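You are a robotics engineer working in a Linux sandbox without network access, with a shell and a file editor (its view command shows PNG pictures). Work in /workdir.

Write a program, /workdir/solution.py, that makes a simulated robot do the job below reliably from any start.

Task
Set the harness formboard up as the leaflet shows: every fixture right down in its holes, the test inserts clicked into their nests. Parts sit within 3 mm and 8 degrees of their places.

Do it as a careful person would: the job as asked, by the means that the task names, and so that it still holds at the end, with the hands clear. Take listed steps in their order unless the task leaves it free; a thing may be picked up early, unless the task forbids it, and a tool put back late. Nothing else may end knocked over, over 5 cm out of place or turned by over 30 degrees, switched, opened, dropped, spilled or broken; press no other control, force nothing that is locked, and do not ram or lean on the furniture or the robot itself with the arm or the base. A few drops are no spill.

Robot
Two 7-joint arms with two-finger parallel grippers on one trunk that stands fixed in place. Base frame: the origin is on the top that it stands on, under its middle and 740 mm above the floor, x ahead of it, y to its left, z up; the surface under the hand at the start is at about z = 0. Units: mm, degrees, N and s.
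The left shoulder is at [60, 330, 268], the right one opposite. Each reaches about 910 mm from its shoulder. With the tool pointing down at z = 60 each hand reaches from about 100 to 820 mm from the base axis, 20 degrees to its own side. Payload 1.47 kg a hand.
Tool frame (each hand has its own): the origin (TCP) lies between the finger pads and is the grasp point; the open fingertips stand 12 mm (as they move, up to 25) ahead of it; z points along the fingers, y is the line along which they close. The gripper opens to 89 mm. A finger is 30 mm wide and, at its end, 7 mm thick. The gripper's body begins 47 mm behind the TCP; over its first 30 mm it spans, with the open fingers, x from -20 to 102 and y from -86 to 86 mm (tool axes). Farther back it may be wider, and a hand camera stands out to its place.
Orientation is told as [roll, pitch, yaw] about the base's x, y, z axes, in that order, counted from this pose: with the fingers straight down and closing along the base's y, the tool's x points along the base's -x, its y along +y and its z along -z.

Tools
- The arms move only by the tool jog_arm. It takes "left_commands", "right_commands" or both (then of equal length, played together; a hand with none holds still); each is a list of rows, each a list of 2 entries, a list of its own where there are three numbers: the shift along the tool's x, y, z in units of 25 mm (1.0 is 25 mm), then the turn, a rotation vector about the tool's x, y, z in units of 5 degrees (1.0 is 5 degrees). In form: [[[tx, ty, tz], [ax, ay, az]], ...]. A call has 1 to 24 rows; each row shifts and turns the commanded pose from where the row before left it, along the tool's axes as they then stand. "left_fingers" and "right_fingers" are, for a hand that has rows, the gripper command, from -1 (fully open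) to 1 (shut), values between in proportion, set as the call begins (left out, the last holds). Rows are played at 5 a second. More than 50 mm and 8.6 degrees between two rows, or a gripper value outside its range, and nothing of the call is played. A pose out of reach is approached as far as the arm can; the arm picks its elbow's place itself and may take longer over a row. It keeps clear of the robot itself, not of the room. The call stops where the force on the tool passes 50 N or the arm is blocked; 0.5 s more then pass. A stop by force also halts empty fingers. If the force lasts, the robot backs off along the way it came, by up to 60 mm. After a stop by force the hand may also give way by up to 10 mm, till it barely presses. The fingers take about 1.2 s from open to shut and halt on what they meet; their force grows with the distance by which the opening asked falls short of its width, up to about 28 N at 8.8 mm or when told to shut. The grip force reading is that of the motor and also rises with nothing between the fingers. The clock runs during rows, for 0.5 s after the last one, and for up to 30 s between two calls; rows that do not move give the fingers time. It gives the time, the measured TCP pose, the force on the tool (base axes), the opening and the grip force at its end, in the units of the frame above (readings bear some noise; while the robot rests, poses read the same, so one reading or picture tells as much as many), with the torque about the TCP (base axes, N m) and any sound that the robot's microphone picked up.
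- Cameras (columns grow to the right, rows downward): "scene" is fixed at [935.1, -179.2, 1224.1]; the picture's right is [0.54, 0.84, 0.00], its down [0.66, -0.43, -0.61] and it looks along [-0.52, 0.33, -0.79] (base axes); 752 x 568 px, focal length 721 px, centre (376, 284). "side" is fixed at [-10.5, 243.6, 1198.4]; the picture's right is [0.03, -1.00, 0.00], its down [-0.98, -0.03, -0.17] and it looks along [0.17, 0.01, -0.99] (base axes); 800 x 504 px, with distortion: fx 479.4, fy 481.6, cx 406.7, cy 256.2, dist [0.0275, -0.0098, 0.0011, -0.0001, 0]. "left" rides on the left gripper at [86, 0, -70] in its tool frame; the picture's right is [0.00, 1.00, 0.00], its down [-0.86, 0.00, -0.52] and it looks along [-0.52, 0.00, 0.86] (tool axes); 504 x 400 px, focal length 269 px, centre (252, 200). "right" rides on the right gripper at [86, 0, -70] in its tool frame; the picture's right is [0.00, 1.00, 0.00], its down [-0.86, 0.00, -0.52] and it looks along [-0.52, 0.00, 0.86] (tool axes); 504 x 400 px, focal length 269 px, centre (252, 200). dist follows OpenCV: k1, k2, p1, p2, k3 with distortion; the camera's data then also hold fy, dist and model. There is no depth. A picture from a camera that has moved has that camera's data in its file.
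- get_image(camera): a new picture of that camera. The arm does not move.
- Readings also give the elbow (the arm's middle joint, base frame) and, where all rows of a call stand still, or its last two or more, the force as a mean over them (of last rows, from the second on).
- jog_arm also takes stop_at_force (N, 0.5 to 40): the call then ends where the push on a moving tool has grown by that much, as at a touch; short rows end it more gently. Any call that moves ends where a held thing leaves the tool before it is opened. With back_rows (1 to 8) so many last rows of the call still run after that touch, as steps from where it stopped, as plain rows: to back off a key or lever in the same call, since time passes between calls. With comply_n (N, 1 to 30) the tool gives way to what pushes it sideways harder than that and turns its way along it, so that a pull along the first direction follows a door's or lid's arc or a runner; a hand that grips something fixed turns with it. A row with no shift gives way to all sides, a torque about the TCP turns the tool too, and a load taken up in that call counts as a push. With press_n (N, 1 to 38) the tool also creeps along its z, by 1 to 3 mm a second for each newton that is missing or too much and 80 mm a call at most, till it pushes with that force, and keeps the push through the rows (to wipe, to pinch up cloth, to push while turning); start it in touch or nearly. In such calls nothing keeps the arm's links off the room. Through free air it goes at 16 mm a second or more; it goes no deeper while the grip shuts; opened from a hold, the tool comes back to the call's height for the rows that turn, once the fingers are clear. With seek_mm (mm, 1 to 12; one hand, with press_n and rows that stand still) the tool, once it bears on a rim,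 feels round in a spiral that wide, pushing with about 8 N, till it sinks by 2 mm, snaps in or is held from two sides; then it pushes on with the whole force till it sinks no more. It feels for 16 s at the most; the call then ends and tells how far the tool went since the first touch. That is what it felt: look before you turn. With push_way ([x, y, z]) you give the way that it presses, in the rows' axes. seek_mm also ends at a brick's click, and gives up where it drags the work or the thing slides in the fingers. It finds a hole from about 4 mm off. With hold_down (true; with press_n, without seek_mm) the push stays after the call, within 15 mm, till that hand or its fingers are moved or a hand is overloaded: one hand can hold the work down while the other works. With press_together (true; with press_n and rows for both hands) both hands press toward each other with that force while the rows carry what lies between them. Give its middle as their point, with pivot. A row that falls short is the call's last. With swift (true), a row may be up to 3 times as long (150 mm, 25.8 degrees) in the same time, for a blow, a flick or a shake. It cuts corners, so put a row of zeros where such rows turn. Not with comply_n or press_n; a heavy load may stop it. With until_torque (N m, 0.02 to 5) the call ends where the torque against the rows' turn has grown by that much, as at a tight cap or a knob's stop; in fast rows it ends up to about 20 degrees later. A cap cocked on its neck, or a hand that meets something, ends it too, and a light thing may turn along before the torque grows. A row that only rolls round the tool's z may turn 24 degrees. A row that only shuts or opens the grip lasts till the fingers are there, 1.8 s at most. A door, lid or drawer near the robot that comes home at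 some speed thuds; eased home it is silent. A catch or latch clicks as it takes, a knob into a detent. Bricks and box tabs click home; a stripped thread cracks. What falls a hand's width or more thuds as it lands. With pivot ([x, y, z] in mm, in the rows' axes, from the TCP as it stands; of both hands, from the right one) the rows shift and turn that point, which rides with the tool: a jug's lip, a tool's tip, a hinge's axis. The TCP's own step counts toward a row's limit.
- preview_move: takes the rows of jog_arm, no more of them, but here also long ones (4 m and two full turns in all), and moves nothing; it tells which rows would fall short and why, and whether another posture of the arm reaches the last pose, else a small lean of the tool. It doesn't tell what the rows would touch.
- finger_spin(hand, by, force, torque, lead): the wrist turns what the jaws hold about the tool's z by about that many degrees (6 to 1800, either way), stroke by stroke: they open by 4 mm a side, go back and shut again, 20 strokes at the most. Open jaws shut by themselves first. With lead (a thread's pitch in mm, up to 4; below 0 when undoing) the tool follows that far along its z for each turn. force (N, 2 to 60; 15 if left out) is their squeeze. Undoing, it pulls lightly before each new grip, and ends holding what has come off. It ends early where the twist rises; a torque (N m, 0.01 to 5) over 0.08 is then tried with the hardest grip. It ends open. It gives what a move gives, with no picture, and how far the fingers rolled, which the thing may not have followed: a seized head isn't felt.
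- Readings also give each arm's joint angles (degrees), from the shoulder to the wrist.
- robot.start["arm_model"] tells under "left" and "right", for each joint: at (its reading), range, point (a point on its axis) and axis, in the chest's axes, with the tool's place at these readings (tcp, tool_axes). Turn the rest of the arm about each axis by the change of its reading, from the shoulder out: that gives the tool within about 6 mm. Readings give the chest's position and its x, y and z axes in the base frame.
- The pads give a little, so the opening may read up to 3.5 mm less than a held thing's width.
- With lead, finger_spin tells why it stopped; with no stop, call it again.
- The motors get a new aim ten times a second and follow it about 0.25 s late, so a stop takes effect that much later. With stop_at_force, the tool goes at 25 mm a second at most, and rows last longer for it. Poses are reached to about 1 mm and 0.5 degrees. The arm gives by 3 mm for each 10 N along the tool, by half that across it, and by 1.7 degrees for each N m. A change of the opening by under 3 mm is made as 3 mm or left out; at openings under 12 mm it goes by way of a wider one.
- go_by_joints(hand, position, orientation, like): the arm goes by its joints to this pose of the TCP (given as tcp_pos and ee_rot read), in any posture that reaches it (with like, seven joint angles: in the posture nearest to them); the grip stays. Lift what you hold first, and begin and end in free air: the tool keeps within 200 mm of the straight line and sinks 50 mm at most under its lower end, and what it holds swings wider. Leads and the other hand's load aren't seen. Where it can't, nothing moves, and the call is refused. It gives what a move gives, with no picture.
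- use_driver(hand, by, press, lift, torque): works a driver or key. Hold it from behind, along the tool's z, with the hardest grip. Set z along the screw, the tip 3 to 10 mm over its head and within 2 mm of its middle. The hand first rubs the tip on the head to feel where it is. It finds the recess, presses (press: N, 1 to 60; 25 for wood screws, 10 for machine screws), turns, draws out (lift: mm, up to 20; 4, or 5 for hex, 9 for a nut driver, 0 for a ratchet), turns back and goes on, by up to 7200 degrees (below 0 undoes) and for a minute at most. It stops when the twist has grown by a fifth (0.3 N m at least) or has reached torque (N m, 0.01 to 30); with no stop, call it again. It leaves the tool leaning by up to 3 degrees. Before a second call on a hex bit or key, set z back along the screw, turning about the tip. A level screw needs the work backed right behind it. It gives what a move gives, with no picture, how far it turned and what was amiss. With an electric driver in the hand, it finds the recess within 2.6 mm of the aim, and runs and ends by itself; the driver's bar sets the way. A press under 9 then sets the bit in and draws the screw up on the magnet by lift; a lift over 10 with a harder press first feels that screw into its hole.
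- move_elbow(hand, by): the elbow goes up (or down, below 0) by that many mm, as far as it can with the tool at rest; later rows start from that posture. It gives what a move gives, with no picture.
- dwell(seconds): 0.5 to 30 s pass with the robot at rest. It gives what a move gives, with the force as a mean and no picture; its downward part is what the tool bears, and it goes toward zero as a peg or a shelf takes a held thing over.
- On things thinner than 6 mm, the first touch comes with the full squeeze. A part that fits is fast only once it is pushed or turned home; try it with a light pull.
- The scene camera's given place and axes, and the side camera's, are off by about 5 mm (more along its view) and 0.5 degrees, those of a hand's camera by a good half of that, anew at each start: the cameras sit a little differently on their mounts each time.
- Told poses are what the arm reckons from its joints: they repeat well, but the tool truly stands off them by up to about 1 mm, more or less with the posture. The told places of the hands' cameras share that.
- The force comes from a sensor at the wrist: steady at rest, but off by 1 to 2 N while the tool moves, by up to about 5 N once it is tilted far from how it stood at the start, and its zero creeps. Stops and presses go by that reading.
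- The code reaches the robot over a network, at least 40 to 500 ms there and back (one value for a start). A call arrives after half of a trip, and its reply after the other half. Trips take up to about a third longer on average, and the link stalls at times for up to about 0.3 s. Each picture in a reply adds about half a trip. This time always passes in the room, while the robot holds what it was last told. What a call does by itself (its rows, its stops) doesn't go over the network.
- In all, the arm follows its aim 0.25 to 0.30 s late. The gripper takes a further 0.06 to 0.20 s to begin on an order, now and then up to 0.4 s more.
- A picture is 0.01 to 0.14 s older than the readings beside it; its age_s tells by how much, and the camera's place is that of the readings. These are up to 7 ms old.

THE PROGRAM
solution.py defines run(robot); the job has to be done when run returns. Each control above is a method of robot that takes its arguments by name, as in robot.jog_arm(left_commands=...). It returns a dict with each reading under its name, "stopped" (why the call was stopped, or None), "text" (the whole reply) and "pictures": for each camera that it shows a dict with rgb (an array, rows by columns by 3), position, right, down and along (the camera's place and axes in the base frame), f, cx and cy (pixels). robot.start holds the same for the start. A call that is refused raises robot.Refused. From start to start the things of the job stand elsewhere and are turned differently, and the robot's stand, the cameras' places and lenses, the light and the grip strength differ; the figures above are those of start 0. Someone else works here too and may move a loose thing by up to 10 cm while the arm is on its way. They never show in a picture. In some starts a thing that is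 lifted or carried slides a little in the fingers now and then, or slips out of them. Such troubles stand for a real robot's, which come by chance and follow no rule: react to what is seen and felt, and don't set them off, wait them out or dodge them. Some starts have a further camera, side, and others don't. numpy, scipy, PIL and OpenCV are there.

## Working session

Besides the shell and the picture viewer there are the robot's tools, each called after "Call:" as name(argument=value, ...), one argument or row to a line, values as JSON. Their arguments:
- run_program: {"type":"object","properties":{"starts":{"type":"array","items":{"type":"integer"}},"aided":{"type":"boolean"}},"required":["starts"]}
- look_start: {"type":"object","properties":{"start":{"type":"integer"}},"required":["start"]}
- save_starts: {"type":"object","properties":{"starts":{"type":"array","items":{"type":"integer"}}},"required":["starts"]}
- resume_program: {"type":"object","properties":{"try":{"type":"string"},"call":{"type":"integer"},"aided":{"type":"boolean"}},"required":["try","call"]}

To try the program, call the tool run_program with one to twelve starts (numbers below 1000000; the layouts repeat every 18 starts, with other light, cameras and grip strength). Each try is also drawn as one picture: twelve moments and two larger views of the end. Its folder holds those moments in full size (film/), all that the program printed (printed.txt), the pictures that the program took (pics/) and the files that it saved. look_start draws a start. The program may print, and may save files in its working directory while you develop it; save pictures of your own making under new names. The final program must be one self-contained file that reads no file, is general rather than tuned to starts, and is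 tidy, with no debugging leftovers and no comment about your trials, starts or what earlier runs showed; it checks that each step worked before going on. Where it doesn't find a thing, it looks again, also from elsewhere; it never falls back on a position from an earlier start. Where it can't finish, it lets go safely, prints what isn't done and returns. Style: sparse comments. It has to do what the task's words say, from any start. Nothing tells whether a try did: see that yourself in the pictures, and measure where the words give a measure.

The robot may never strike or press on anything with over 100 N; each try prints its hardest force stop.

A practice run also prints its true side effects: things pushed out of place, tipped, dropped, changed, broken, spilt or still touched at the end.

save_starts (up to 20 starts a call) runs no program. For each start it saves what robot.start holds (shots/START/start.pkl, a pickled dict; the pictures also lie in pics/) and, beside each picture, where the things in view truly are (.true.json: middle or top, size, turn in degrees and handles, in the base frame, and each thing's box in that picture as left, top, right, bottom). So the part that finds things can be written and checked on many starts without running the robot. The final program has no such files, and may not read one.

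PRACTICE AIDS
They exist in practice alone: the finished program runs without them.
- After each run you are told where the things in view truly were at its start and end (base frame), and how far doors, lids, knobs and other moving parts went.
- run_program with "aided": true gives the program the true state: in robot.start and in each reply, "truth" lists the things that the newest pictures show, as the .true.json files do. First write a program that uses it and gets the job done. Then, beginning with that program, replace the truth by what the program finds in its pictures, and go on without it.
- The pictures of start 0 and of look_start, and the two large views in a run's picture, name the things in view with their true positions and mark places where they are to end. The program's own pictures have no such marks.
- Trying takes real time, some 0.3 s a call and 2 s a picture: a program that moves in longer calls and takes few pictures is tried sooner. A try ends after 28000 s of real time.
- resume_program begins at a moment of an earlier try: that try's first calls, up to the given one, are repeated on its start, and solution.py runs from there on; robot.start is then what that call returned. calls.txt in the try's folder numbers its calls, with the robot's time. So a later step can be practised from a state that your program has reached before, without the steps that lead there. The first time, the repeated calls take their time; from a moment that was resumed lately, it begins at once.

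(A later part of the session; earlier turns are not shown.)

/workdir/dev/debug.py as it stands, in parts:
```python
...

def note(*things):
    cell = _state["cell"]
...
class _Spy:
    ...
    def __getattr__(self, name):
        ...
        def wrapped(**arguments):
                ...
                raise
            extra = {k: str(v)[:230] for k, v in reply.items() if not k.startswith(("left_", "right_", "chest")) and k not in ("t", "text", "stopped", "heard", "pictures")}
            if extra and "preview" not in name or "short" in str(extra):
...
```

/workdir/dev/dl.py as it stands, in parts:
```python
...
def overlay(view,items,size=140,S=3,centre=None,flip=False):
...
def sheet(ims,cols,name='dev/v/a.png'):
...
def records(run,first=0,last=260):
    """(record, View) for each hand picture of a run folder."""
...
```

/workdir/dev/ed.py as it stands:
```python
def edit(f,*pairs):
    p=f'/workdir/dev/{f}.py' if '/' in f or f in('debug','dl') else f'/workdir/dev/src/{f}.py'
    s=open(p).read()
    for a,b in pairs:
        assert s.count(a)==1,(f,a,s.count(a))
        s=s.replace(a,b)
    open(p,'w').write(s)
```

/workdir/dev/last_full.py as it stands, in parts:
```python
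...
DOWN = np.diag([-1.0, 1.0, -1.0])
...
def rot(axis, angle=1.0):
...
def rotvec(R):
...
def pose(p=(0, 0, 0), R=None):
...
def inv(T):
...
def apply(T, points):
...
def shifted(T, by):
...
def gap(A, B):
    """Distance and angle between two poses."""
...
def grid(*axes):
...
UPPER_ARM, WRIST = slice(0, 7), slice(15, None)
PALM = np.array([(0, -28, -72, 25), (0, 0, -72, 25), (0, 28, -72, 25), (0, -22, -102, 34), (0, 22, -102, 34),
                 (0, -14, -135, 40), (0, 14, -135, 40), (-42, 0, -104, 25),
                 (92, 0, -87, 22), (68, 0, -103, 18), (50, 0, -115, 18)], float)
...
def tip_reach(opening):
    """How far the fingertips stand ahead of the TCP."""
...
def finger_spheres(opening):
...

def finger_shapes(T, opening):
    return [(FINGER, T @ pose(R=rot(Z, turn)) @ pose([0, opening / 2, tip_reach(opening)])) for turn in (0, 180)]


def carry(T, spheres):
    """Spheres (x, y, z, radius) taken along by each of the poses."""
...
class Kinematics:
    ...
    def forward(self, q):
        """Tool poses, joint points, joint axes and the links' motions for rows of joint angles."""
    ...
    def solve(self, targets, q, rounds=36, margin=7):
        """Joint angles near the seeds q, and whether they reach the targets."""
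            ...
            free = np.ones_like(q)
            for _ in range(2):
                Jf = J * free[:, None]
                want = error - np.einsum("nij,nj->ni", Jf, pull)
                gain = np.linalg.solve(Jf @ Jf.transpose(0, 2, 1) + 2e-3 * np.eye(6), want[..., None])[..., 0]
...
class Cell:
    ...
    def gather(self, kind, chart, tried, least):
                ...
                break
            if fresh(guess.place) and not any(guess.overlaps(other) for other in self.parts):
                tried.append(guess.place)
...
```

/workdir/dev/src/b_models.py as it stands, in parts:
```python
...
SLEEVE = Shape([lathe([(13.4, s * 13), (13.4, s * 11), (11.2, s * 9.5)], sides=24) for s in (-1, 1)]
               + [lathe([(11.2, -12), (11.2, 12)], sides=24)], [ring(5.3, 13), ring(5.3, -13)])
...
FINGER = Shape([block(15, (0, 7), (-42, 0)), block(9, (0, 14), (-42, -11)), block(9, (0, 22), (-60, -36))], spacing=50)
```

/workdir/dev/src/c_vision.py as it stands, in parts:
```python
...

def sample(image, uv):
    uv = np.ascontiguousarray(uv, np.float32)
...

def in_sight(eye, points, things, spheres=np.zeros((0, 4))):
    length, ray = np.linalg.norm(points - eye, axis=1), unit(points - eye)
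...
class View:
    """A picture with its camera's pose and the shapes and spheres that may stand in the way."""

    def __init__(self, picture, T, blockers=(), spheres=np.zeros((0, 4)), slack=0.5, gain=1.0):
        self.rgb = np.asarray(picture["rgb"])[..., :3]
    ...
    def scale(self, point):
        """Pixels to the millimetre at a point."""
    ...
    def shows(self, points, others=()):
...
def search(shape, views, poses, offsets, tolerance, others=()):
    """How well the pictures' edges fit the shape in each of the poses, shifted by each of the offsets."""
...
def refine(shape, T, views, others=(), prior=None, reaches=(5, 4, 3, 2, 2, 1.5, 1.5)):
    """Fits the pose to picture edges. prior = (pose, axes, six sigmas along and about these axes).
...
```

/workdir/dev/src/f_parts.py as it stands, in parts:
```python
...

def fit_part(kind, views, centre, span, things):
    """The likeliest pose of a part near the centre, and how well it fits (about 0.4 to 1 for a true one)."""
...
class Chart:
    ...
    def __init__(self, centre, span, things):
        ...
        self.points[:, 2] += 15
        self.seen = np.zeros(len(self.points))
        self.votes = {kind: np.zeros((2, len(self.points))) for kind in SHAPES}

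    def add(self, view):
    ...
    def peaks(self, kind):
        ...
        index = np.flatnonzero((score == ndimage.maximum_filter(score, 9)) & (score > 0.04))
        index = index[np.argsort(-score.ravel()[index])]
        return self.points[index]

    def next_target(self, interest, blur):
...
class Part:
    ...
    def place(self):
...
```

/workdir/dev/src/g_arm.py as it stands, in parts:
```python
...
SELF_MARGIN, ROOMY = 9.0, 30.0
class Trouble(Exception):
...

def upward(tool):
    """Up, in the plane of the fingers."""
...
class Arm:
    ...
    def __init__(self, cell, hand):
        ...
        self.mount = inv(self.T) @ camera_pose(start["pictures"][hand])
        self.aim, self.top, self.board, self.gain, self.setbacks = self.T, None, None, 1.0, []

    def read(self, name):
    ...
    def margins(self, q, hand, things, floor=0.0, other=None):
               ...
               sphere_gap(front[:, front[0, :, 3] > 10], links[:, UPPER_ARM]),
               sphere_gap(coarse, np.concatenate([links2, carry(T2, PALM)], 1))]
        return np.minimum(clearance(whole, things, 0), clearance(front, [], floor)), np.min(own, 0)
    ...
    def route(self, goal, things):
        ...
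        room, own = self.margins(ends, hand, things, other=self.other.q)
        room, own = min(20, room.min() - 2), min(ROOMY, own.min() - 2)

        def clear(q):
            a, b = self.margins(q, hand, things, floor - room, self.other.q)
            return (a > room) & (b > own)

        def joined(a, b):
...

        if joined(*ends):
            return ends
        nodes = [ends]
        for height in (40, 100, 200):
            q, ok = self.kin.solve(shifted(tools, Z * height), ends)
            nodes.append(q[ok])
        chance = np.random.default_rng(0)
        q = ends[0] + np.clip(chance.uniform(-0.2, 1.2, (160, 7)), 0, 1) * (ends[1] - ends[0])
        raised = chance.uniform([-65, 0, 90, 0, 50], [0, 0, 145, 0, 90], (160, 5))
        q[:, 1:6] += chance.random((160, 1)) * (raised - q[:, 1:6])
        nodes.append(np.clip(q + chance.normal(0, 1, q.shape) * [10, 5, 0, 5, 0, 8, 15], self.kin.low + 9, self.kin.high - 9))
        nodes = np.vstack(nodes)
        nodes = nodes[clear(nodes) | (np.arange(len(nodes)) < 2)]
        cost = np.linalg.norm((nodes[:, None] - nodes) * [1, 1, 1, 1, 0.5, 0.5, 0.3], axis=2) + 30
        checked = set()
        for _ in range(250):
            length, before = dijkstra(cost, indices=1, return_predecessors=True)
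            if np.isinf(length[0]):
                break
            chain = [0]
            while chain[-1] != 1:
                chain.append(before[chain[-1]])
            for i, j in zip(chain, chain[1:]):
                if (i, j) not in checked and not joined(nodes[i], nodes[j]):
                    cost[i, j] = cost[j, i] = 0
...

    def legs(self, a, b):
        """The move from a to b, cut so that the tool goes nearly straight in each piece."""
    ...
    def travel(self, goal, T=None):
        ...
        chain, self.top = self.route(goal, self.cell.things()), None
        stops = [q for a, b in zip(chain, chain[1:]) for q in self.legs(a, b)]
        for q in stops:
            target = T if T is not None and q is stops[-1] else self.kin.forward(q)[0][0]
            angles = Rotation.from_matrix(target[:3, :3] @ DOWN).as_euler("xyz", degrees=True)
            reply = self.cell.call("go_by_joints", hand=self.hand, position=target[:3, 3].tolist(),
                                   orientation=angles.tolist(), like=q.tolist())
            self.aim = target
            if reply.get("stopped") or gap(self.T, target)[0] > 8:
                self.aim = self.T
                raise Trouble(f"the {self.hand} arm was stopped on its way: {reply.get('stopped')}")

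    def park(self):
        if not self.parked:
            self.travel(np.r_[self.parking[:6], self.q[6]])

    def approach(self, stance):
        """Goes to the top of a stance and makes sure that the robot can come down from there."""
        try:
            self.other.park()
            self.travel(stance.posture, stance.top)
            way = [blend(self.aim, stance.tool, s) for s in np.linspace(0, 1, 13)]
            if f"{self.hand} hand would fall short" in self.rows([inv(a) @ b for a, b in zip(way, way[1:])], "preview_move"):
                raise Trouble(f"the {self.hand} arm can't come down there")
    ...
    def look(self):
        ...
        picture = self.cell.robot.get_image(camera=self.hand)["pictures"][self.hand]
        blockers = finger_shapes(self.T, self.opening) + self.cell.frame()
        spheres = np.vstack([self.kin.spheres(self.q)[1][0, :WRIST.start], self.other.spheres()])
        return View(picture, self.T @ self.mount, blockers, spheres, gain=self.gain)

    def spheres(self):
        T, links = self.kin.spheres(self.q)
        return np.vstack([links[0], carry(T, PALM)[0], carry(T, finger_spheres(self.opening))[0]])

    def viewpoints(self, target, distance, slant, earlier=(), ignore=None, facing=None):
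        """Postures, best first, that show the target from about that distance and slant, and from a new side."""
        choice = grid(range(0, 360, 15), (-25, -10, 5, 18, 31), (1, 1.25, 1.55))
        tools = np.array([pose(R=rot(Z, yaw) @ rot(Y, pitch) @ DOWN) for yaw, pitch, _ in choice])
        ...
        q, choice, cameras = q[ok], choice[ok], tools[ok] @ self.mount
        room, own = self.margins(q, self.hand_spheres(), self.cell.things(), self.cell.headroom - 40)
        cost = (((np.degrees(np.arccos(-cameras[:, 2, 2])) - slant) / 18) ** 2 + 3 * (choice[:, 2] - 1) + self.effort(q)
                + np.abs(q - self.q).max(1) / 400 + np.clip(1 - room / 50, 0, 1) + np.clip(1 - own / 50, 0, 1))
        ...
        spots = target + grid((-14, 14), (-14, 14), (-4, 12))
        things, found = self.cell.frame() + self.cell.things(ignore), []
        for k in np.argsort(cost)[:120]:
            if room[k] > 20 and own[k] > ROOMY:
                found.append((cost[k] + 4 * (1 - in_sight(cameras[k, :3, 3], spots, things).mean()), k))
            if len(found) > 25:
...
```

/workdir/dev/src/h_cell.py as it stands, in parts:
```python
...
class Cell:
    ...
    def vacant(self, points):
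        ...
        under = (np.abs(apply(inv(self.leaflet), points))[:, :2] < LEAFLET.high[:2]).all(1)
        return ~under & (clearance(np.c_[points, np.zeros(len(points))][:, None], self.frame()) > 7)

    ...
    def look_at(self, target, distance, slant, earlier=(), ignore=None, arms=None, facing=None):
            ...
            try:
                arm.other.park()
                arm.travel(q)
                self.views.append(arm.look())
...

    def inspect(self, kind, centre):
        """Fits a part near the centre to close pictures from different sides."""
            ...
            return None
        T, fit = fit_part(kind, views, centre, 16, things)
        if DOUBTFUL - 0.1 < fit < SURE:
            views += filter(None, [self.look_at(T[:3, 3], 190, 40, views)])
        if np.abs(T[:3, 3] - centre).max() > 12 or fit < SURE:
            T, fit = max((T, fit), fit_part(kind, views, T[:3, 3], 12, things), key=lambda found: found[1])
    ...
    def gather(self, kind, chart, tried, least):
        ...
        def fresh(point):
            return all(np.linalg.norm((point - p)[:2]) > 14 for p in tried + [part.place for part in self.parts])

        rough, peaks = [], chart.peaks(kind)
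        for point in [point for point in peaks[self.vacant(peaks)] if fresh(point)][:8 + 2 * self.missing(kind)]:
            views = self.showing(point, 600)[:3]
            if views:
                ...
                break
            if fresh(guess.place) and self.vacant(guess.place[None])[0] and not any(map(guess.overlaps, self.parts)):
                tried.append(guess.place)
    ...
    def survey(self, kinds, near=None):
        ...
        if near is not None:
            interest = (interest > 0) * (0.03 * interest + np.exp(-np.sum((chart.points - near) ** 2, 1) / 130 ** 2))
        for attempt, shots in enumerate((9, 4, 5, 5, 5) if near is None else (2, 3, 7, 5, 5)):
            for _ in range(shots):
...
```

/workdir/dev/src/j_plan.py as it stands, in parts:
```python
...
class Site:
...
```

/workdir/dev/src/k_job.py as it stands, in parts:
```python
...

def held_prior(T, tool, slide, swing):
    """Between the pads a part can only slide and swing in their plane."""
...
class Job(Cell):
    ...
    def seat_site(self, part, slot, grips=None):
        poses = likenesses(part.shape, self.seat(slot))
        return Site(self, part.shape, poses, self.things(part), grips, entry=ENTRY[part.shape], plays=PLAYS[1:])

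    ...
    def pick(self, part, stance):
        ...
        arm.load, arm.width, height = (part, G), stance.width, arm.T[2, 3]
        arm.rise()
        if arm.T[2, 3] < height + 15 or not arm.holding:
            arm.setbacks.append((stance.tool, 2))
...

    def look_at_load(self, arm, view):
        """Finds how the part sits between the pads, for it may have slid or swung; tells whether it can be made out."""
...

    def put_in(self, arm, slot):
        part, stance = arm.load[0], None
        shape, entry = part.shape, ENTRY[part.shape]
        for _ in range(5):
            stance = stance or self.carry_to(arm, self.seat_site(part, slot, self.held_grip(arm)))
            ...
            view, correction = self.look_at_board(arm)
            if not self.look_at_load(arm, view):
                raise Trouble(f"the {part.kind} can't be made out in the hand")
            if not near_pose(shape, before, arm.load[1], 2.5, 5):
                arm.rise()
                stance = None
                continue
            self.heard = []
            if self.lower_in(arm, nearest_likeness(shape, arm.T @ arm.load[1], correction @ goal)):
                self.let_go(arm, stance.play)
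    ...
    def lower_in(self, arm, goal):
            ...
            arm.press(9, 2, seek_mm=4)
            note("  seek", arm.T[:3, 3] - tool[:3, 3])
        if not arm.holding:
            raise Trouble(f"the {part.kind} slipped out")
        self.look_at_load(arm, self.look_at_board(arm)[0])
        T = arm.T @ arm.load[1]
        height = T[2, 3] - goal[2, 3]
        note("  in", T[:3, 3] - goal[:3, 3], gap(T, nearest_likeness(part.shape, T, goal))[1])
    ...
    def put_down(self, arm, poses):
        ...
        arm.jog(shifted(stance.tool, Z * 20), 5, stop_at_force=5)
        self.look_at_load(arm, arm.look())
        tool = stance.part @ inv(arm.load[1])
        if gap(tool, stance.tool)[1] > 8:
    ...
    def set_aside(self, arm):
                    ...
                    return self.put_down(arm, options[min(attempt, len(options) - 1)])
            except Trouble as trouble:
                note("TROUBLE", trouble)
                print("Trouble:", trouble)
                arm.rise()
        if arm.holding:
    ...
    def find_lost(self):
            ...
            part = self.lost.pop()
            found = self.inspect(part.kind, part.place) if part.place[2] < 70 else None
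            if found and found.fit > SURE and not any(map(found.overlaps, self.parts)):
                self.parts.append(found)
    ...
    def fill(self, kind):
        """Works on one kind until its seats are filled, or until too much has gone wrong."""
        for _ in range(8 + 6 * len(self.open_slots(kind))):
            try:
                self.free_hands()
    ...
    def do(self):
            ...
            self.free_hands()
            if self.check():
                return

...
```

View /workdir/dev/v/a.png

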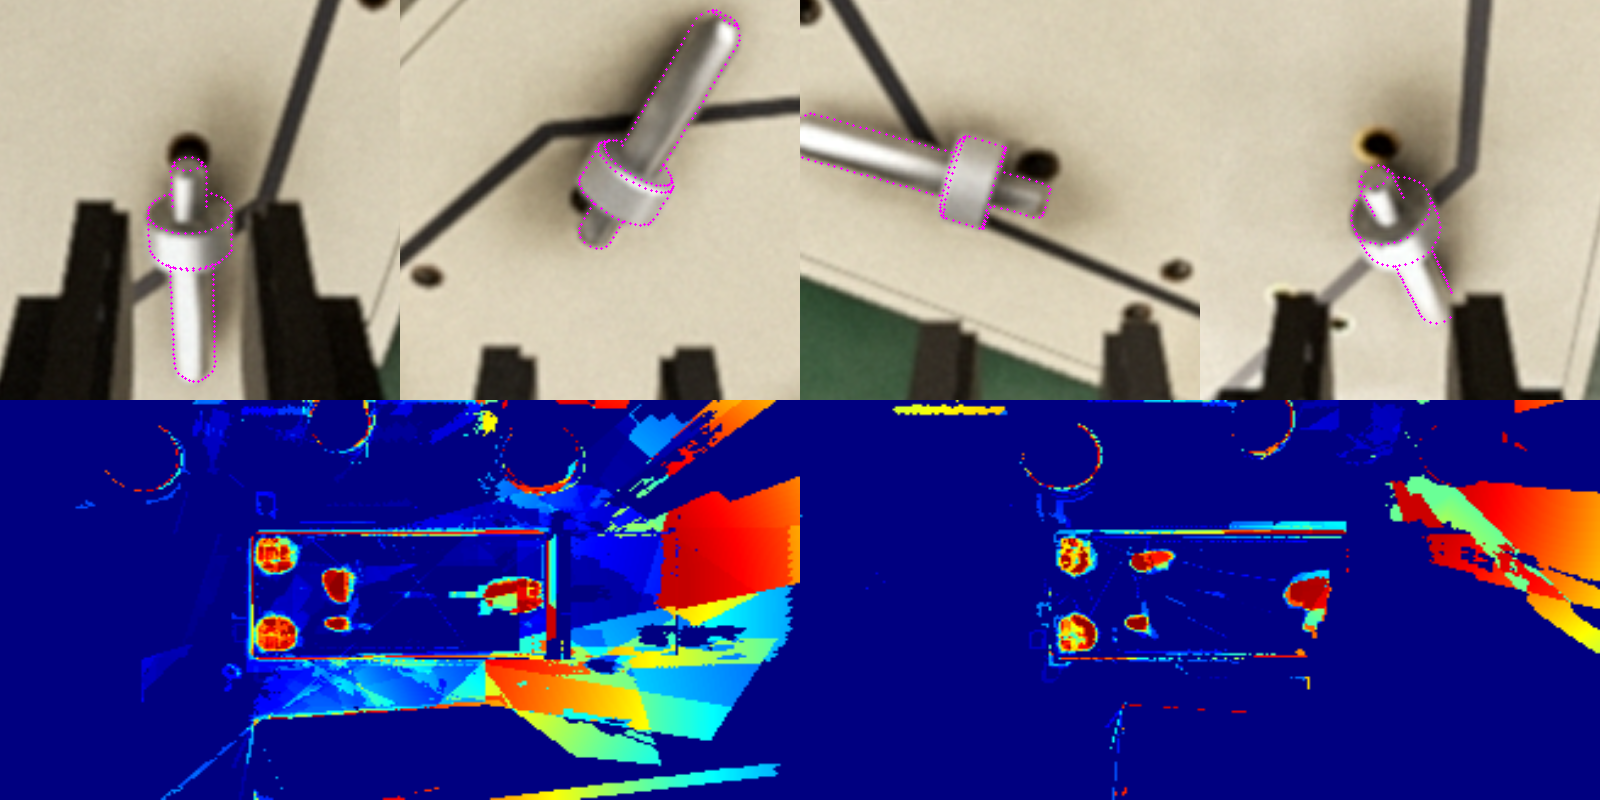

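```bash
cd /workdir; python - <<'E'
exec(open('dev/ed.py').read())
s=open('dev/src/g_arm.py').read()
a=s.index("        if joined(*ends):"); b=s.index("    def legs(self")
s=s[:a]+'''        if joined(*ends):
            return ends
        for count in (60, 500):
            nodes = self.waypoints(ends, count)
            chain = shortest_chain(np.vstack([ends, nodes[clear(nodes)]]), joined)
            if chain is not None:
                return chain
        raise Trouble("no clear way for the arm")

    def waypoints(self, ends, count):
        """Postures by which a way between two others may lead: the latest ones, raised and swung ones, and some by chance."""
        tools = self.kin.forward(ends)[0]
        lifted = [q[ok] for q, ok in (self.kin.solve(shifted(tools, Z * height), ends) for height in (40, 100, 200))]
        folded = np.tile(ends, (3, 1))
        folded[:, 1:6] = np.repeat([(-5, 0, 105, 0, 70), (-35, 0, 115, 0, 80), (-60, 0, 160, 0, 75)], 2, 0)
        swung = np.repeat(np.vstack([ends, *lifted, folded])[:, None], 7, 1)
        swung[..., 0] = np.linspace(*ends[:, 0], 7)
        chance = np.random.default_rng(len(self.trail))
        q = ends[0] + np.clip(chance.uniform(-0.2, 1.2, (count, 7)), 0, 1) * (ends[1] - ends[0])
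        q[:, 1:6] += chance.random((count, 1)) ** 2 * (chance.uniform([-65, 0, 90, 0, 50], [0, 0, 145, 0, 90], (count, 5)) - q[:, 1:6])
        q = np.clip(q + chance.normal(0, [10, 5, 0, 5, 0, 8, 25], q.shape), self.kin.low + 9, self.kin.high - 9)
        return np.vstack([*self.trail[-12:], *lifted, *swung, q])

'''+s[b:]
s=s.replace('''def upward(tool):''','''def shortest_chain(nodes, joined):
    """The shortest chain of joined postures from the first of the nodes to the second, or None."""
    cost, checked = np.linalg.norm((nodes[:, None] - nodes) * [1, 1, 1, 1, 0.5, 0.5, 0.3], axis=2) + 30, set()
    for _ in range(400):
        length, before = dijkstra(cost, indices=1, return_predecessors=True)
        if np.isinf(length[0]):
            break
        chain = [0]
        while chain[-1] != 1:
            chain.append(before[chain[-1]])
        for i, j in zip(chain, chain[1:]):
            if (i, j) not in checked and not joined(nodes[i], nodes[j]):
                cost[i, j] = cost[j, i] = 0
                break
            checked.add((i, j))
        else:
            return nodes[chain]
    return None


def upward(tool):''')
open('dev/src/g_arm.py','w').write(s)
edit('g_arm',('''self.gain, self.setbacks = self.T, None, None, 1.0, []''','''self.gain = self.T, None, None, 1.0
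        self.setbacks, self.trail = [], []'''),
('''        stops = [q for a, b in zip(chain, chain[1:]) for q in self.legs(a, b)]
        for q in stops:
            target = T if T is not None and q is stops[-1] else self.kin.forward(q)[0][0]
            angles = Rotation.from_matrix(target[:3, :3] @ DOWN).as_euler("xyz", degrees=True)
            reply = self.cell.call("go_by_joints", hand=self.hand, position=target[:3, 3].tolist(),
                                   orientation=angles.tolist(), like=q.tolist())
            self.aim = target
            if reply.get("stopped") or gap(self.T, target)[0] > 8:
                self.aim = self.T
                raise Trouble(f"the {self.hand} arm was stopped on its way: {reply.get('stopped')}")
''','''        stops = [q for a, b in zip(chain, chain[1:]) for q in self.legs(a, b)]
        self.trail += list(chain[:-1])
        for q in stops:
            self.swing(q, T if q is stops[-1] else None)

    def swing(self, q, T=None, halvings=2):
        """One move by the joints; where the robot refuses it, it is asked for in halves."""
        target = self.kin.forward(q)[0][0] if T is None else T
        angles = Rotation.from_matrix(target[:3, :3] @ DOWN).as_euler("xyz", degrees=True)
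        try:
            reply = self.cell.call("go_by_joints", hand=self.hand, position=target[:3, 3].tolist(),
                                   orientation=angles.tolist(), like=q.tolist())
        except Trouble:
            if not halvings:
                raise
            self.swing((self.q + q) / 2, None, halvings - 1)
            return self.swing(q, T, halvings - 1)
        arrived = not reply.get("stopped") and gap(self.T, target)[0] < 8
        self.aim = target if arrived else self.T
        if not arrived:
            raise Trouble(f"the {self.hand} arm was stopped on its way: {reply.get('stopped')}")
'''))
E
cat > /tmp/v11.py <<'E'
exec(open('/workdir/dev/t20.py').read())
rng=np.random.default_rng(1)
for n in map(int,sys.argv[1:]):
    R=[r for r in records(f'017_start{n}',999,200) if r['board'] is not None and not r['load'] and r['tool'][2,3]<600]
    c=cell_at(n,R[min(55,len(R)-1)]); fails=0; ts=[]; ls=[]
    for a in c.arms:
        Q=np.array([r['q'] for r in R if r['hand']==a.hand])
        room,own=a.margins(Q,a.hand_spheres(),c.things()); Q=Q[room>10]
        hard=Q[np.argsort(-Q[:,0]*a.kin.side*a.kin.sense*-1)][:0]
        sel=Q[np.argsort(-np.abs(Q[:,0]-a.parking[0]))[:8]]
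        pairs=[(q,np.r_[a.parking[:6],q[6]]) for q in sel]+[(q,Q[rng.integers(len(Q))]) for q in sel]+[(Q[rng.integers(len(Q))],q) for q in sel]
        for p,q in pairs:
            setq(c,a,p); t=time.time()
            try: ls.append(len(a.route(q,c.things())))
            except Trouble: fails+=1; print('fail',n,a.hand,p,q,a.margins(np.array([p,q]),a.hand_spheres(),c.things()))
            ts.append(time.time()-t)
        setq(c,a,a.parking)
    print(n,len(ts),fails,np.percentile(ts,(50,90,100)),np.bincount(ls),flush=True)
E
(python /tmp/v11.py 10 2 4 &  python /tmp/v11.py 6 5 1; wait)
```

```text
fail 10 left [133.5 -41.8   2.5 152.3  -0.7  79.3 -14.5] [-140.    -5.     0.   105.     0.    70.   -14.5] (array([60., 60.]), array([60., 60.]))
10 48 1 [0.01 1.38 9.69] [ 0  0 32 13  2]
fail 2 left [140.6 -43.8   2.4 155.2  -6.5  74.9 -50.9] [-140.    -5.     0.   105.     0.    70.   -50.9] (array([60., 60.]), array([60., 60.]))
fail 2 left [132.  -44.5   1.6 163.2   3.5  71.2  11.7] [-140.    -5.     0.   105.     0.    70.    11.7] (array([60., 60.]), array([60., 60.]))
fail 2 left [ 99.5  17.5   2.6 102.3  -2.3  55.3  13.1] [-140.    -5.     0.   105.     0.    70.    13.1] (array([60., 60.]), array([36.13, 60.  ]))
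fail 2 left [132.  -44.5   1.6 163.2   3.5  71.2  11.7] [75.2 27.1  1.4 96.7  7.6 61.6 55.5] (array([60., 60.]), array([60.  , 37.88]))
fail 2 left [ 53.2  -3.1  -2.6 135.9  -1.1  42.4   6.5] [140.6 -43.8   2.4 155.2  -6.5  74.9 -50.9] (array([60., 60.]), array([60., 60.]))
fail 2 right [ 98.3  17.9   3.1 107.7   3.9  63.4  24.1] [-140.    -5.     0.   105.     0.    70.    24.1] (array([60., 60.]), array([36.06, 60.  ]))
2 48 6 [ 0.21  5.75 15.33] [ 0  0 17 23  2]
4 48 0 [0.02 0.61 0.77] [ 0  0 27 21]
fail 6 left [156.8 -41.9   0.5 166.7  -1.   65.2  -7.3] [-140.    -5.     0.   105.     0.    70.    -7.3] (array([60., 60.]), array([60., 60.]))
fail 6 left [137.  -31.9   3.2 162.4  -2.9  58.4 -23.6] [-140.    -5.     0.   105.     0.    70.   -23.6] (array([60., 60.]), array([60., 60.]))
fail 6 left [129.1 -42.2   2.3 153.   -7.7  73.7 -62. ] [-140.   -5.    0.  105.    0.   70.  -62.] (array([60., 60.]), array([41.35, 60.  ]))
fail 6 left [156.8 -41.9   0.5 166.7  -1.   65.2  -7.3] [ 29.9   9.5   6.2 120.2  -5.7  59.8 -20.5] (array([60., 60.]), array([60., 60.]))
fail 6 left [ 18.8  15.4   4.1 113.7 -14.6  50.6 -87.8] [129.1 -42.2   2.3 153.   -7.7  73.7 -62. ] (array([19.09, 60.  ]), array([60.  , 41.35]))
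fail 6 right [132.8 -30.    1.2 162.  -12.7  48.5 -82.5] [-140.    -5.     0.   105.     0.    70.   -82.5] (array([60., 60.]), array([43.3, 60. ]))
fail 6 right [132.8 -30.    1.2 162.  -12.7  48.5 -82.5] [ -4.1 -19.    1.4 158.4  11.1  32.6 138.4] (array([60.  , 39.62]), array([43.3, 60. ]))
fail 6 right [ 93.7   3.3   3.1 113.5  -4.   72.5 -21.5] [132.8 -30.    1.2 162.  -12.7  48.5 -82.5] (array([60., 60.]), array([53.55, 43.3 ]))
6 48 8 [ 0.32  9.31 17.06] [ 0  0 14 26]
fail 5 right [137.5 -43.5   2.5 153.5  -6.7  75.9 -53.7] [-140.    -5.     0.   105.     0.    70.   -53.7] (array([60., 60.]), array([60., 60.]))
fail 5 right [-14.9  56.4   0.5  46.2  -9.2  82.4 -57.9] [137.5 -43.5   2.5 153.5  -6.7  75.9 -53.7] (array([28.25, 60.  ]), array([60., 60.]))
5 48 2 [ 0.02  1.6  11.06] [ 0  0 25 18  3]
1 48 0 [0.13 0.57 8.05] [ 0  0 21 27]
```

```bash
cd /workdir; cat > /tmp/v12.py <<'E'
exec(open('/workdir/dev/t20.py').read())
R=records('017_start2',999,60); c=cell_at(2,R[55]); a=c.arms[0]; print(a.hand,a.kin.low,a.kin.high)
for sh in ([-43.8,2.4,155.2,-6.5,74.9],[-60,0,160,0,75],[-60,0,170,0,55],[-50,0,171,0,58],[-35,0,115,0,80],[-20,0,90,0,100],[-70,0,130,0,100],[-40,0,60,0,90],[-75,0,150,0,100]):
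  out=[]
  for q7 in (-180,-135,-90,-45,0,45,90,135):
    Q=np.array([[q1,*sh,q7] for q1 in range(40,141,5)]); room,own=a.margins(Q,a.hand_spheres(30),c.things(),85)
    out.append(int(own.min()))
  print(sh,out,a.kin.forward(Q[10])[0][0,:3,3].round())
p=np.array([99.5,17.5,2.6,102.3,-2.3,55.3,13.1]); print(a.kin.forward(p)[0][0,:3,3])
E
python /tmp/v12.py
```

```text
left [-175. -116. -175.   -3. -175.  -95. -175.] [175. 118. 175. 181. 175. 178. 175.]
[-43.8, 2.4, 155.2, -6.5, 74.9] [21, 31, 24, 2, -23, -6, 24, 34] [ 79.  98. 211.]
[-60, 0, 160, 0, 75] [53, 60, 49, 27, 7, 26, 49, 60] [ 60. 110. 237.]
[-60, 0, 170, 0, 55] [34, 32, 21, 5, -15, 5, 21, 32] [ 60.  72. 197.]
[-50, 0, 171, 0, 58] [39, 48, 35, 9, -7, 9, 35, 48] [ 60. 107. 141.]
[-35, 0, 115, 0, 80] [-24, -22, -23, -27, -33, -25, -23, -26] [ 60. -25. 468.]
[-20, 0, 90, 0, 100] [-37, -33, -40, -27, -26, -28, -40, -30] [ 60. -32. 521.]
[-70, 0, 130, 0, 100] [60, 60, 60, 60, 60, 60, 60, 60] [ 60. 174. 450.]
[-40, 0, 60, 0, 90] [60, 60, 60, 60, 60, 60, 60, 60] [ 60. 176. 862.]
[-75, 0, 150, 0, 100] [58, 60, 60, 60, 60, 60, 60, 60] [ 60. 191. 319.]
[ -53.22 -229.6   189.41]
```

```bash
cd /workdir; python - <<'E'
exec(open('dev/ed.py').read())
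edit('g_arm',('(-60, 0, 160, 0, 75)]','(-70, 0, 150, 0, 95)]'),
('''        room, own = min(20, room.min() - 2), min(ROOMY, own.min() - 2)

        def clear(q):
            a, b = self.margins(q, hand, things, floor - room, self.other.q)
            return (a > room) & (b > own)
''','''        room = min(20, room.min() - 2)

        def clear(q):
            a, b = self.margins(q, hand, things, floor - room, self.other.q)
            return (a > room) & (b > min(margin, own.min() - 2))
'''),('''        if joined(*ends):
            return ends
        for count in (60, 500):
            nodes''','''        for margin, count in ((ROOMY, 60), (SELF_MARGIN + 7, 400)):
            if joined(*ends):
                return ends
            nodes'''))
E
(python /tmp/v11.py 10 2 4 &  python /tmp/v11.py 6 5 1; wait)
```

```text
10 48 0 [0.02 1.3  4.07] [ 0  0 32 15  1]
fail 2 left [132.  -44.5   1.6 163.2   3.5  71.2  11.7] [75.2 27.1  1.4 96.7  7.6 61.6 55.5] (array([60., 60.]), array([60.  , 37.88]))
2 48 1 [0.21 2.28 7.87] [ 0  0 17 29  1]
4 48 0 [0.03 0.65 0.85] [ 0  0 27 21]
fail 6 right [132.8 -30.    1.2 162.  -12.7  48.5 -82.5] [-140.    -5.     0.   105.     0.    70.   -82.5] (array([60., 60.]), array([43.3, 60. ]))
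fail 6 right [127.1 -22.7   3.1 156.6 -10.2  50.6 -58.3] [-140.    -5.     0.   105.     0.    70.   -58.3] (array([60., 60.]), array([ 6.76, 60.  ]))
fail 6 right [132.8 -30.    1.2 162.  -12.7  48.5 -82.5] [ -4.1 -19.    1.4 158.4  11.1  32.6 138.4] (array([60.  , 39.62]), array([43.3, 60. ]))
fail 6 right [ 93.7   3.3   3.1 113.5  -4.   72.5 -21.5] [132.8 -30.    1.2 162.  -12.7  48.5 -82.5] (array([60., 60.]), array([53.55, 43.3 ]))
6 48 4 [ 0.28  5.03 15.2 ] [ 0  0 15 29]
fail 5 right [-14.9  56.4   0.5  46.2  -9.2  82.4 -57.9] [137.5 -43.5   2.5 153.5  -6.7  75.9 -53.7] (array([28.25, 60.  ]), array([60., 60.]))
5 48 1 [0.02 1.35 6.58] [ 0  0 25 19  3]
1 48 0 [0.13 0.61 7.28] [ 0  0 21 27]
```

```bash
cd /workdir; python - <<'E'
exec(open('dev/ed.py').read())
s=open('dev/src/g_arm.py').read()
a=s.index("def shortest_chain"); b=s.index("def upward(")
s=s[:a]+'''def chain_through(nodes, joined):
    """A short chain of joined postures from the first of the nodes to the second, or None."""
    length = np.linalg.norm((nodes[:, None] - nodes) * [1, 1, 1, 1, 0.5, 0.5, 0.3], axis=2)
    for k in np.argsort(length[0] + length[1])[:40]:
        if joined(nodes[0], nodes[k]) and joined(nodes[k], nodes[1]):
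            return nodes[[0, k, 1]]
    group, links, pairs = np.arange(len(nodes)), np.zeros_like(length), np.transpose(np.triu_indices(len(nodes), 1))
    apart = ((i, j) for i, j in pairs[np.argsort(length[tuple(pairs.T)])] if group[i] != group[j])
    for i, j in itertools.islice(apart, 900):
        if group[0] != group[1] and joined(nodes[i], nodes[j]):
            group[group == group[j]], links[i, j] = group[i], 1
    if group[0] != group[1]:
        return None
    before, ahead, chain = dijkstra(links, False, 1, return_predecessors=True)[1], [0], [0]
    while ahead[-1] != 1:
        ahead.append(before[ahead[-1]])
    while chain[-1] != 1:
        rest = ahead[ahead.index(chain[-1]) + 1:]
        chain.append(next((k for k in rest[:0:-1] if joined(nodes[chain[-1]], nodes[k])), rest[0]))
    return nodes[chain]


'''+s[b:]
s=s.replace("shortest_chain(","chain_through(").replace("(SELF_MARGIN + 7, 400)","(SELF_MARGIN + 7, 300)")
open('dev/src/g_arm.py','w').write(s)
E
(python /tmp/v11.py 10 2 4 &  python /tmp/v11.py 6 5 1; wait)
```

```text
10 48 0 [0.02 1.17 1.66] [ 0  0 32 14  2]
6 48 0 [0.38 1.46 1.75] [ 0  0 14 26  7  1]
2 48 0 [0.23 1.45 3.12] [ 0  0 17 25  5  1]
5 48 0 [0.02 1.11 1.67] [ 0  0 25 19  1  3]
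4 48 0 [0.02 0.69 1.23] [ 0  0 27 21]
1 48 0 [0.15 1.06 1.45] [ 0  0 21 22  5]
```

```bash
cd /workdir; python - <<'E'
exec(open('dev/ed.py').read())
edit('g_arm',('''np.concatenate([links2, carry(T2, PALM)], 1))]''','''np.concatenate([links2, carry(T2, np.vstack([PALM, (0, 0, 0, 45)]))], 1))]'''),
('''        blockers = finger_shapes(self.T, self.opening) + self.cell.frame()
        spheres = np.vstack([self.kin.spheres(self.q)[1][0, :WRIST.start], self.other.spheres()])
        return View(picture, self.T @ self.mount, blockers, spheres, gain=self.gain)

    def spheres(self):
        T, links = self.kin.spheres(self.q)
        return np.vstack([links[0], carry(T, PALM)[0], carry(T, finger_spheres(self.opening))[0]])
''','''        spheres = np.vstack([self.kin.spheres(self.q)[1][0, :WRIST.start], self.other.spheres()])
        return View(picture, self.T @ self.mount, self.fingers() + self.other.fingers() + self.cell.frame(), spheres, gain=self.gain)

    def fingers(self):
        return [(FINGER, self.T @ pose(R=rot(Z, turn)) @ pose([0, self.opening / 2, tip_reach(self.opening)])) for turn in (0, 180)]

    def spheres(self):
        T, links = self.kin.spheres(self.q)
        return np.vstack([links[0], carry(T, PALM)[0], carry(T, finger_spheres(self.opening))[0]])
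'''),
('''        room, own = self.margins(q, self.hand_spheres(), self.cell.things(), self.cell.headroom - 40)
''','''        busy = self.other.load is not None
        room, own = self.margins(q, self.hand_spheres(), self.cell.things(), self.cell.headroom - 40, self.other.q if busy else None)
'''),
('''        things, found = self.cell.frame() + self.cell.things(ignore), []
''','''        things, spheres, found = self.cell.frame() + self.cell.things(ignore), NO_SPHERES, []
        if busy:
            part, G = self.other.load
            spots, things, spheres = apply(self.other.T @ G, part.shape.points[::6]), things + self.other.fingers(), self.other.spheres()
'''),
('''spots, things).mean()), k))''','''spots, things, spheres).mean()), k))'''),
)
edit('d_kin',('''def finger_shapes(T, opening):
    return [(FINGER, T @ pose(R=rot(Z, turn)) @ pose([0, opening / 2, tip_reach(opening)])) for turn in (0, 180)]


''',''))
edit('c_vision',('''def sample(image, uv):''','''NO_SPHERES = np.zeros((0, 4))


def sample(image, uv):'''),('things, spheres=np.zeros((0, 4))):','things, spheres=NO_SPHERES):'),('blockers=(), spheres=np.zeros((0, 4)),','blockers=(), spheres=NO_SPHERES,'))
edit('f_parts',('''        self.seen = np.zeros(len(self.points))
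''','''        self.seen, self.bias = np.zeros(len(self.points)), np.ones(len(self.points))
'''),('''        index = index[np.argsort(-score.ravel()[index])]
        return self.points[index]
''','''        return self.points[index[np.argsort(-score.ravel()[index] * self.bias[index])]]
'''))
edit('h_cell',('''        return ~under & (clearance''','''        return ~under & (points[:, 2] < 80) & (clearance'''),
('''                arm.other.park()
''','''                if not arm.other.load:
                    arm.other.park()
'''),
('''            return all(np.linalg.norm((point - p)[:2]) > 14 for p in tried + [part.place for part in self.parts])

        rough, peaks = [], chart.peaks(kind)
        for point in [point for point in peaks[self.vacant(peaks)] if fresh(point)][:8 + 2 * self.missing(kind)]:
''','''            known = tried + [part.place for part in self.parts]
            return all(np.linalg.norm((point - p)[:2]) > 14 for p in known) and self.vacant(point[None])[0]

        rough = []
        for point in itertools.islice(filter(fresh, chart.peaks(kind)), 8 + 2 * self.missing(kind)):
'''),('''fresh(guess.place) and self.vacant(guess.place[None])[0] and not''','''fresh(guess.place) and not'''),
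('''            interest = (interest > 0) * (0.03 * interest + np.exp(-np.sum((chart.points - near) ** 2, 1) / 130 ** 2))
''','''            closeness = np.exp(-np.sum((chart.points - near)[:, :2] ** 2, 1) / 130 ** 2)
            interest, chart.bias = (interest > 0) * (0.03 * interest + closeness), 1 + 2 * closeness
'''),
('''    def inspect(self, kind, centre):''','''    def inspect(self, kind, centre, span=16):'''),('fit_part(kind, views, centre, 16, things)','fit_part(kind, views, centre, span, things)'),
('''np.abs(T[:3, 3] - centre).max() > 12 or''','''np.abs(T[:3, 3] - centre).max() > span - 4 or'''))
s=open('dev/src/k_job.py').read()
a=s.index("    def look_at_load("); b=s.index("    def put_in(")
s=s[:a]+'''    def fit_load(self, arm, views):
        """The held part's pose that fits the pictures best, for it may have slid or swung between the pads."""
        part, G = arm.load
        tool, things, tips = arm.T, self.things(), pose(18 * Z)
        prior = held_prior(tool @ G, tool, *((0.5, 2), (2, 6))[len(views) - 1])
        T, fit = refine(part.shape, tool @ G, views, things, prior)
        poses = np.array([tool @ tips @ pose([x, 0, z], rot(Y, angle)) @ inv(tips) @ G
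                          for x, z, angle in grid(range(-12, 13, 2), range(-12, 13, 2), range(-42, 43, 6))])
        for k in np.argsort(-search(part.shape, views, poses, np.zeros((1, 3)), 1.2, things)[:, 0])[:4]:
            U, other = refine(part.shape, poses[k], views, things, held_prior(poses[k], tool, 3, 8))
            if other > fit + 0.06:
                T, fit = U, other - 0.06
        note("  load", len(views), (inv(tool) @ T)[:3, 3] - G[:3, 3], rotvec((inv(tool) @ T)[:3, :3] @ G[:3, :3].T), fit)
        return T, fit

    def look_at_load(self, arm, view, doubtful=False):
        """Finds how the part sits in the hand. Where it seems to have moved, the other hand takes a look as well."""
        part, G = arm.load
        T, fit = self.fit_load(arm, [view])
        if doubtful or fit < 0.4 or not near_pose(part.shape, T, arm.T @ G, 1.3, 2.5):
            side = self.look_at((arm.T @ G)[:3, 3], 210, 55, [view], arms=[arm.other])
            arm.other.park()
            self.views = []
            if side:
                side.T, side.slack = arm.board @ inv(arm.other.board) @ side.T, 0.7
                T, fit = self.fit_load(arm, [view, side])
        if fit < 0.22:
            raise Trouble(f"the {part.kind} can't be made out in the hand")
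        arm.load = part, inv(arm.T) @ T

'''+s[b:]
open('dev/src/k_job.py','w').write(s)
edit('k_job',('''        shape, entry = part.shape, ENTRY[part.shape]
        for _ in range(5):''','''        shape, entry, doubtful = part.shape, ENTRY[part.shape], part.fit < SURE
        for _ in range(5):'''),
('''            if not self.look_at_load(arm, view):
                raise Trouble(f"the {part.kind} can't be made out in the hand")
            if not near_pose(shape, before, arm.load[1], 2.5, 5):
                arm.rise()
                stance = None
                continue
            self.heard = []
''','''            self.look_at_load(arm, view, doubtful)
            if not near_pose(shape, before, arm.load[1], 2.5, 5):
                arm.rise()
                stance, doubtful = None, False
                continue
            self.heard, doubtful = [], True
'''),
('''            note("  seek", arm.T[:3, 3] - tool[:3, 3])
        if not arm.holding:
            raise Trouble(f"the {part.kind} slipped out")
        self.look_at_load(arm, self.look_at_board(arm)[0])
''','''            note("  seek", arm.T[:3, 3] - tool[:3, 3])
            if arm.holding and (np.linalg.norm((arm.T - tool)[:2, 3]) > 1.8 or arm.T[2, 3] - tool[2, 3] > rise + 1.5):
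                self.look_at_load(arm, self.look_at_board(arm)[0], True)
        if not arm.holding:
            raise Trouble(f"the {part.kind} slipped out")
'''),
('''        arm.rise()
        if arm.T[2, 3] < height + 15 or''','''        for _ in range(2):
            arm.rise()
        if arm.T[2, 3] < height + 15 or'''),
('''        return Site(self, part.shape, poses, self.things(part), grips, entry=ENTRY[part.shape], plays=PLAYS[1:])''',
'''        entry = ENTRY[part.shape]._replace(highest=ENTRY[part.shape].highest + 1.2 * bool(grips))
        return Site(self, part.shape, poses, self.things(part), grips, entry=entry, plays=PLAYS[1:])'''),
('''        self.look_at_load(arm, arm.look())
''','''        self.look_at_load(arm, self.look_at_board(arm)[0], part.fit < SURE)
'''),
('''            found = self.inspect(part.kind, part.place) if part.place[2] < 70 else None
''','''            found = self.inspect(part.kind, part.place, 22) if part.place[2] < 70 else None
'''),
('''            except Trouble as trouble:
                note("TROUBLE", trouble)
                print("Trouble:", trouble)
                arm.rise()''','''            except Trouble as trouble:
                print("Trouble:", trouble)
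                arm.rise()'''),
('''        for _ in range(8 + 6 * len(self.open_slots(kind))):
            try:''','''        end = min(self.readings["t"] + PATIENCE / 4, PATIENCE)
        for _ in range(8 + 6 * len(self.open_slots(kind))):
            if self.readings["t"] > end:
                return
            try:'''),
('''                    return
            except Trouble as trouble:
                note("TROUBLE", trouble)
''','''                    return
            except (Trouble, ValueError) as trouble:
'''),
('''            except Trouble as trouble:
                note("TROUBLE", trouble)
                print("Trouble:", trouble)
        return not self.lost''','''            except Trouble as trouble:
                print("Trouble:", trouble)
        return not self.lost'''),
('''            if self.check():
                return''','''            if self.readings["t"] > PATIENCE or self.check() and not self.undone():
                return'''),
('''def held_prior(''','''PATIENCE = 5000.0


def held_prior('''))
edit('debug',('''def note(*things):''','''import builtins, sys
_print = builtins.print


def print(*things, **options):
    if options:
        return _print(*things, **options)
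    note("TROUBLE" if things[0] == "Trouble:" else "PRINT", *things[things[0] == "Trouble:":])
    if sys.exc_info()[0] not in (None, Trouble):
        note(traceback.format_exc())
    if things[0] != "Trouble:":
        _print(*things)


def note(*things):'''),
('''not k.startswith(("left_", "right_", "chest")) and k not in ("t", "text",''','''not k.startswith(("left_", "right_", "chest", "stopped in")) and "joints allow" not in k and k not in ("t", "taken", "text",'''))
E
grep -n finger_shapes dev/src/*.py dev/*.py | head; grep "sits sleeve" runs/017_start{1,4,7,12}/log.txt | cut -d']' -f2- | tr -s ' ' | cut -c1-60 | head -30; python dev/v1.py 017_start12 140,141,142,143 100 379,58,51
```

```text
dev/last_full.py:484:def finger_shapes(T, opening):
dev/last_full.py:1010:        blockers = finger_shapes(self.T, self.opening) + self.cell.frame()
 sits sleeve 1 [ 0.73 -0.27 1.96] 0.83 0.83
 sits sleeve 2 [0.26 0.2 0.75] 0.16 0.75
 sits sleeve 1 [ 0.57 -0.62 1.13] 1.71 0.7
 sits sleeve 2 [-0.11 0.19 2.6 ] 0.35 0.74
 sits sleeve 3 [-0.06 0.63 1.99] 0.36 0.74
 sits sleeve 2 [0.2 0.33 0.74] 0.99 0.65
 sits sleeve 1 [ 1.3 -0.04 1.61] 0.16 0.69
 sits sleeve 2 [ 0.73 -0.12 0.72] 0.34 0.67
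 sits sleeve 1 [ 0.23 -0.75 0.71] 1.44 0.68
 sits sleeve 2 [ 0.7 -0.64 2.98] 0.79 0.69
 sits sleeve 3 [ 0.19 -0.11 2.06] 0.43 0.67
 sits sleeve 2 [0.34 0.29 1.17] 0.19 0.71
 sits sleeve 1 [1.05 0.57 2.32] 0.83 0.68
 sits sleeve 2 [0.41 0.06 1.28] 0.62 0.65
 sits sleeve 1 [0.92 0.72 1.68] 0.77 0.69
 sits sleeve 2 [0.09 0.29 0.64] 0.42 0.63
 sits sleeve 2 [-0.24 -0.72 2.46] 2.77 0.75
 sits sleeve 3 [-0.87 -0.37 1.73] 0.21 0.72
 sits sleeve 2 [-1.33 0.01 0.78] 0.99 0.65
 sits sleeve 1 [ 1.07 -0.22 3.21] 0.67 0.76
 sits sleeve 2 [ 0.13 -0.08 1.49] 0.41 0.66
 sits sleeve 1 [ 0.75 -0.34 1.73] 0.78 0.73
 sits sleeve 2 [ 0.02 -0.17 0.47] 0.14 0.67
 sits sleeve 1 [ 0.27 -0.13 1.66] 1.63 0.69
 sits sleeve 2 [-0.39 0.22 0.96] 2.51 0.68
 sits sleeve 2 [-0.55 -0.29 0.53] 0.77 0.65
```

```bash
cd /workdir; cat > /tmp/v13.py <<'E'
exec(open('/workdir/dev/dl.py').read())
ims=[]
for n in (12,1):
    R=records(f'017_start{n}',100,180); k=0
    for r in R:
        sl=[T for kk,T,s,f in r['parts'] if kk=='sleeve' and s is not None]
        if r['view'] and sl and not r['load']:
            T=sl[0]; v=r['view']; d=np.linalg.norm(v.eye-T[:3,3])
            if d<190 and v.shows(apply(T,SLEEVE.points)).mean()>.95 and k<4:
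                k+=1; s=v.scale(T[:3,3]); ims.append(cv2.resize(overlay(v,[(SLEEVE,T)],size=int(60*s),S=400/int(60*s)),(400,400)))
sheet(ims,4)
E
python /tmp/v13.py
```

```text
(no output)
```

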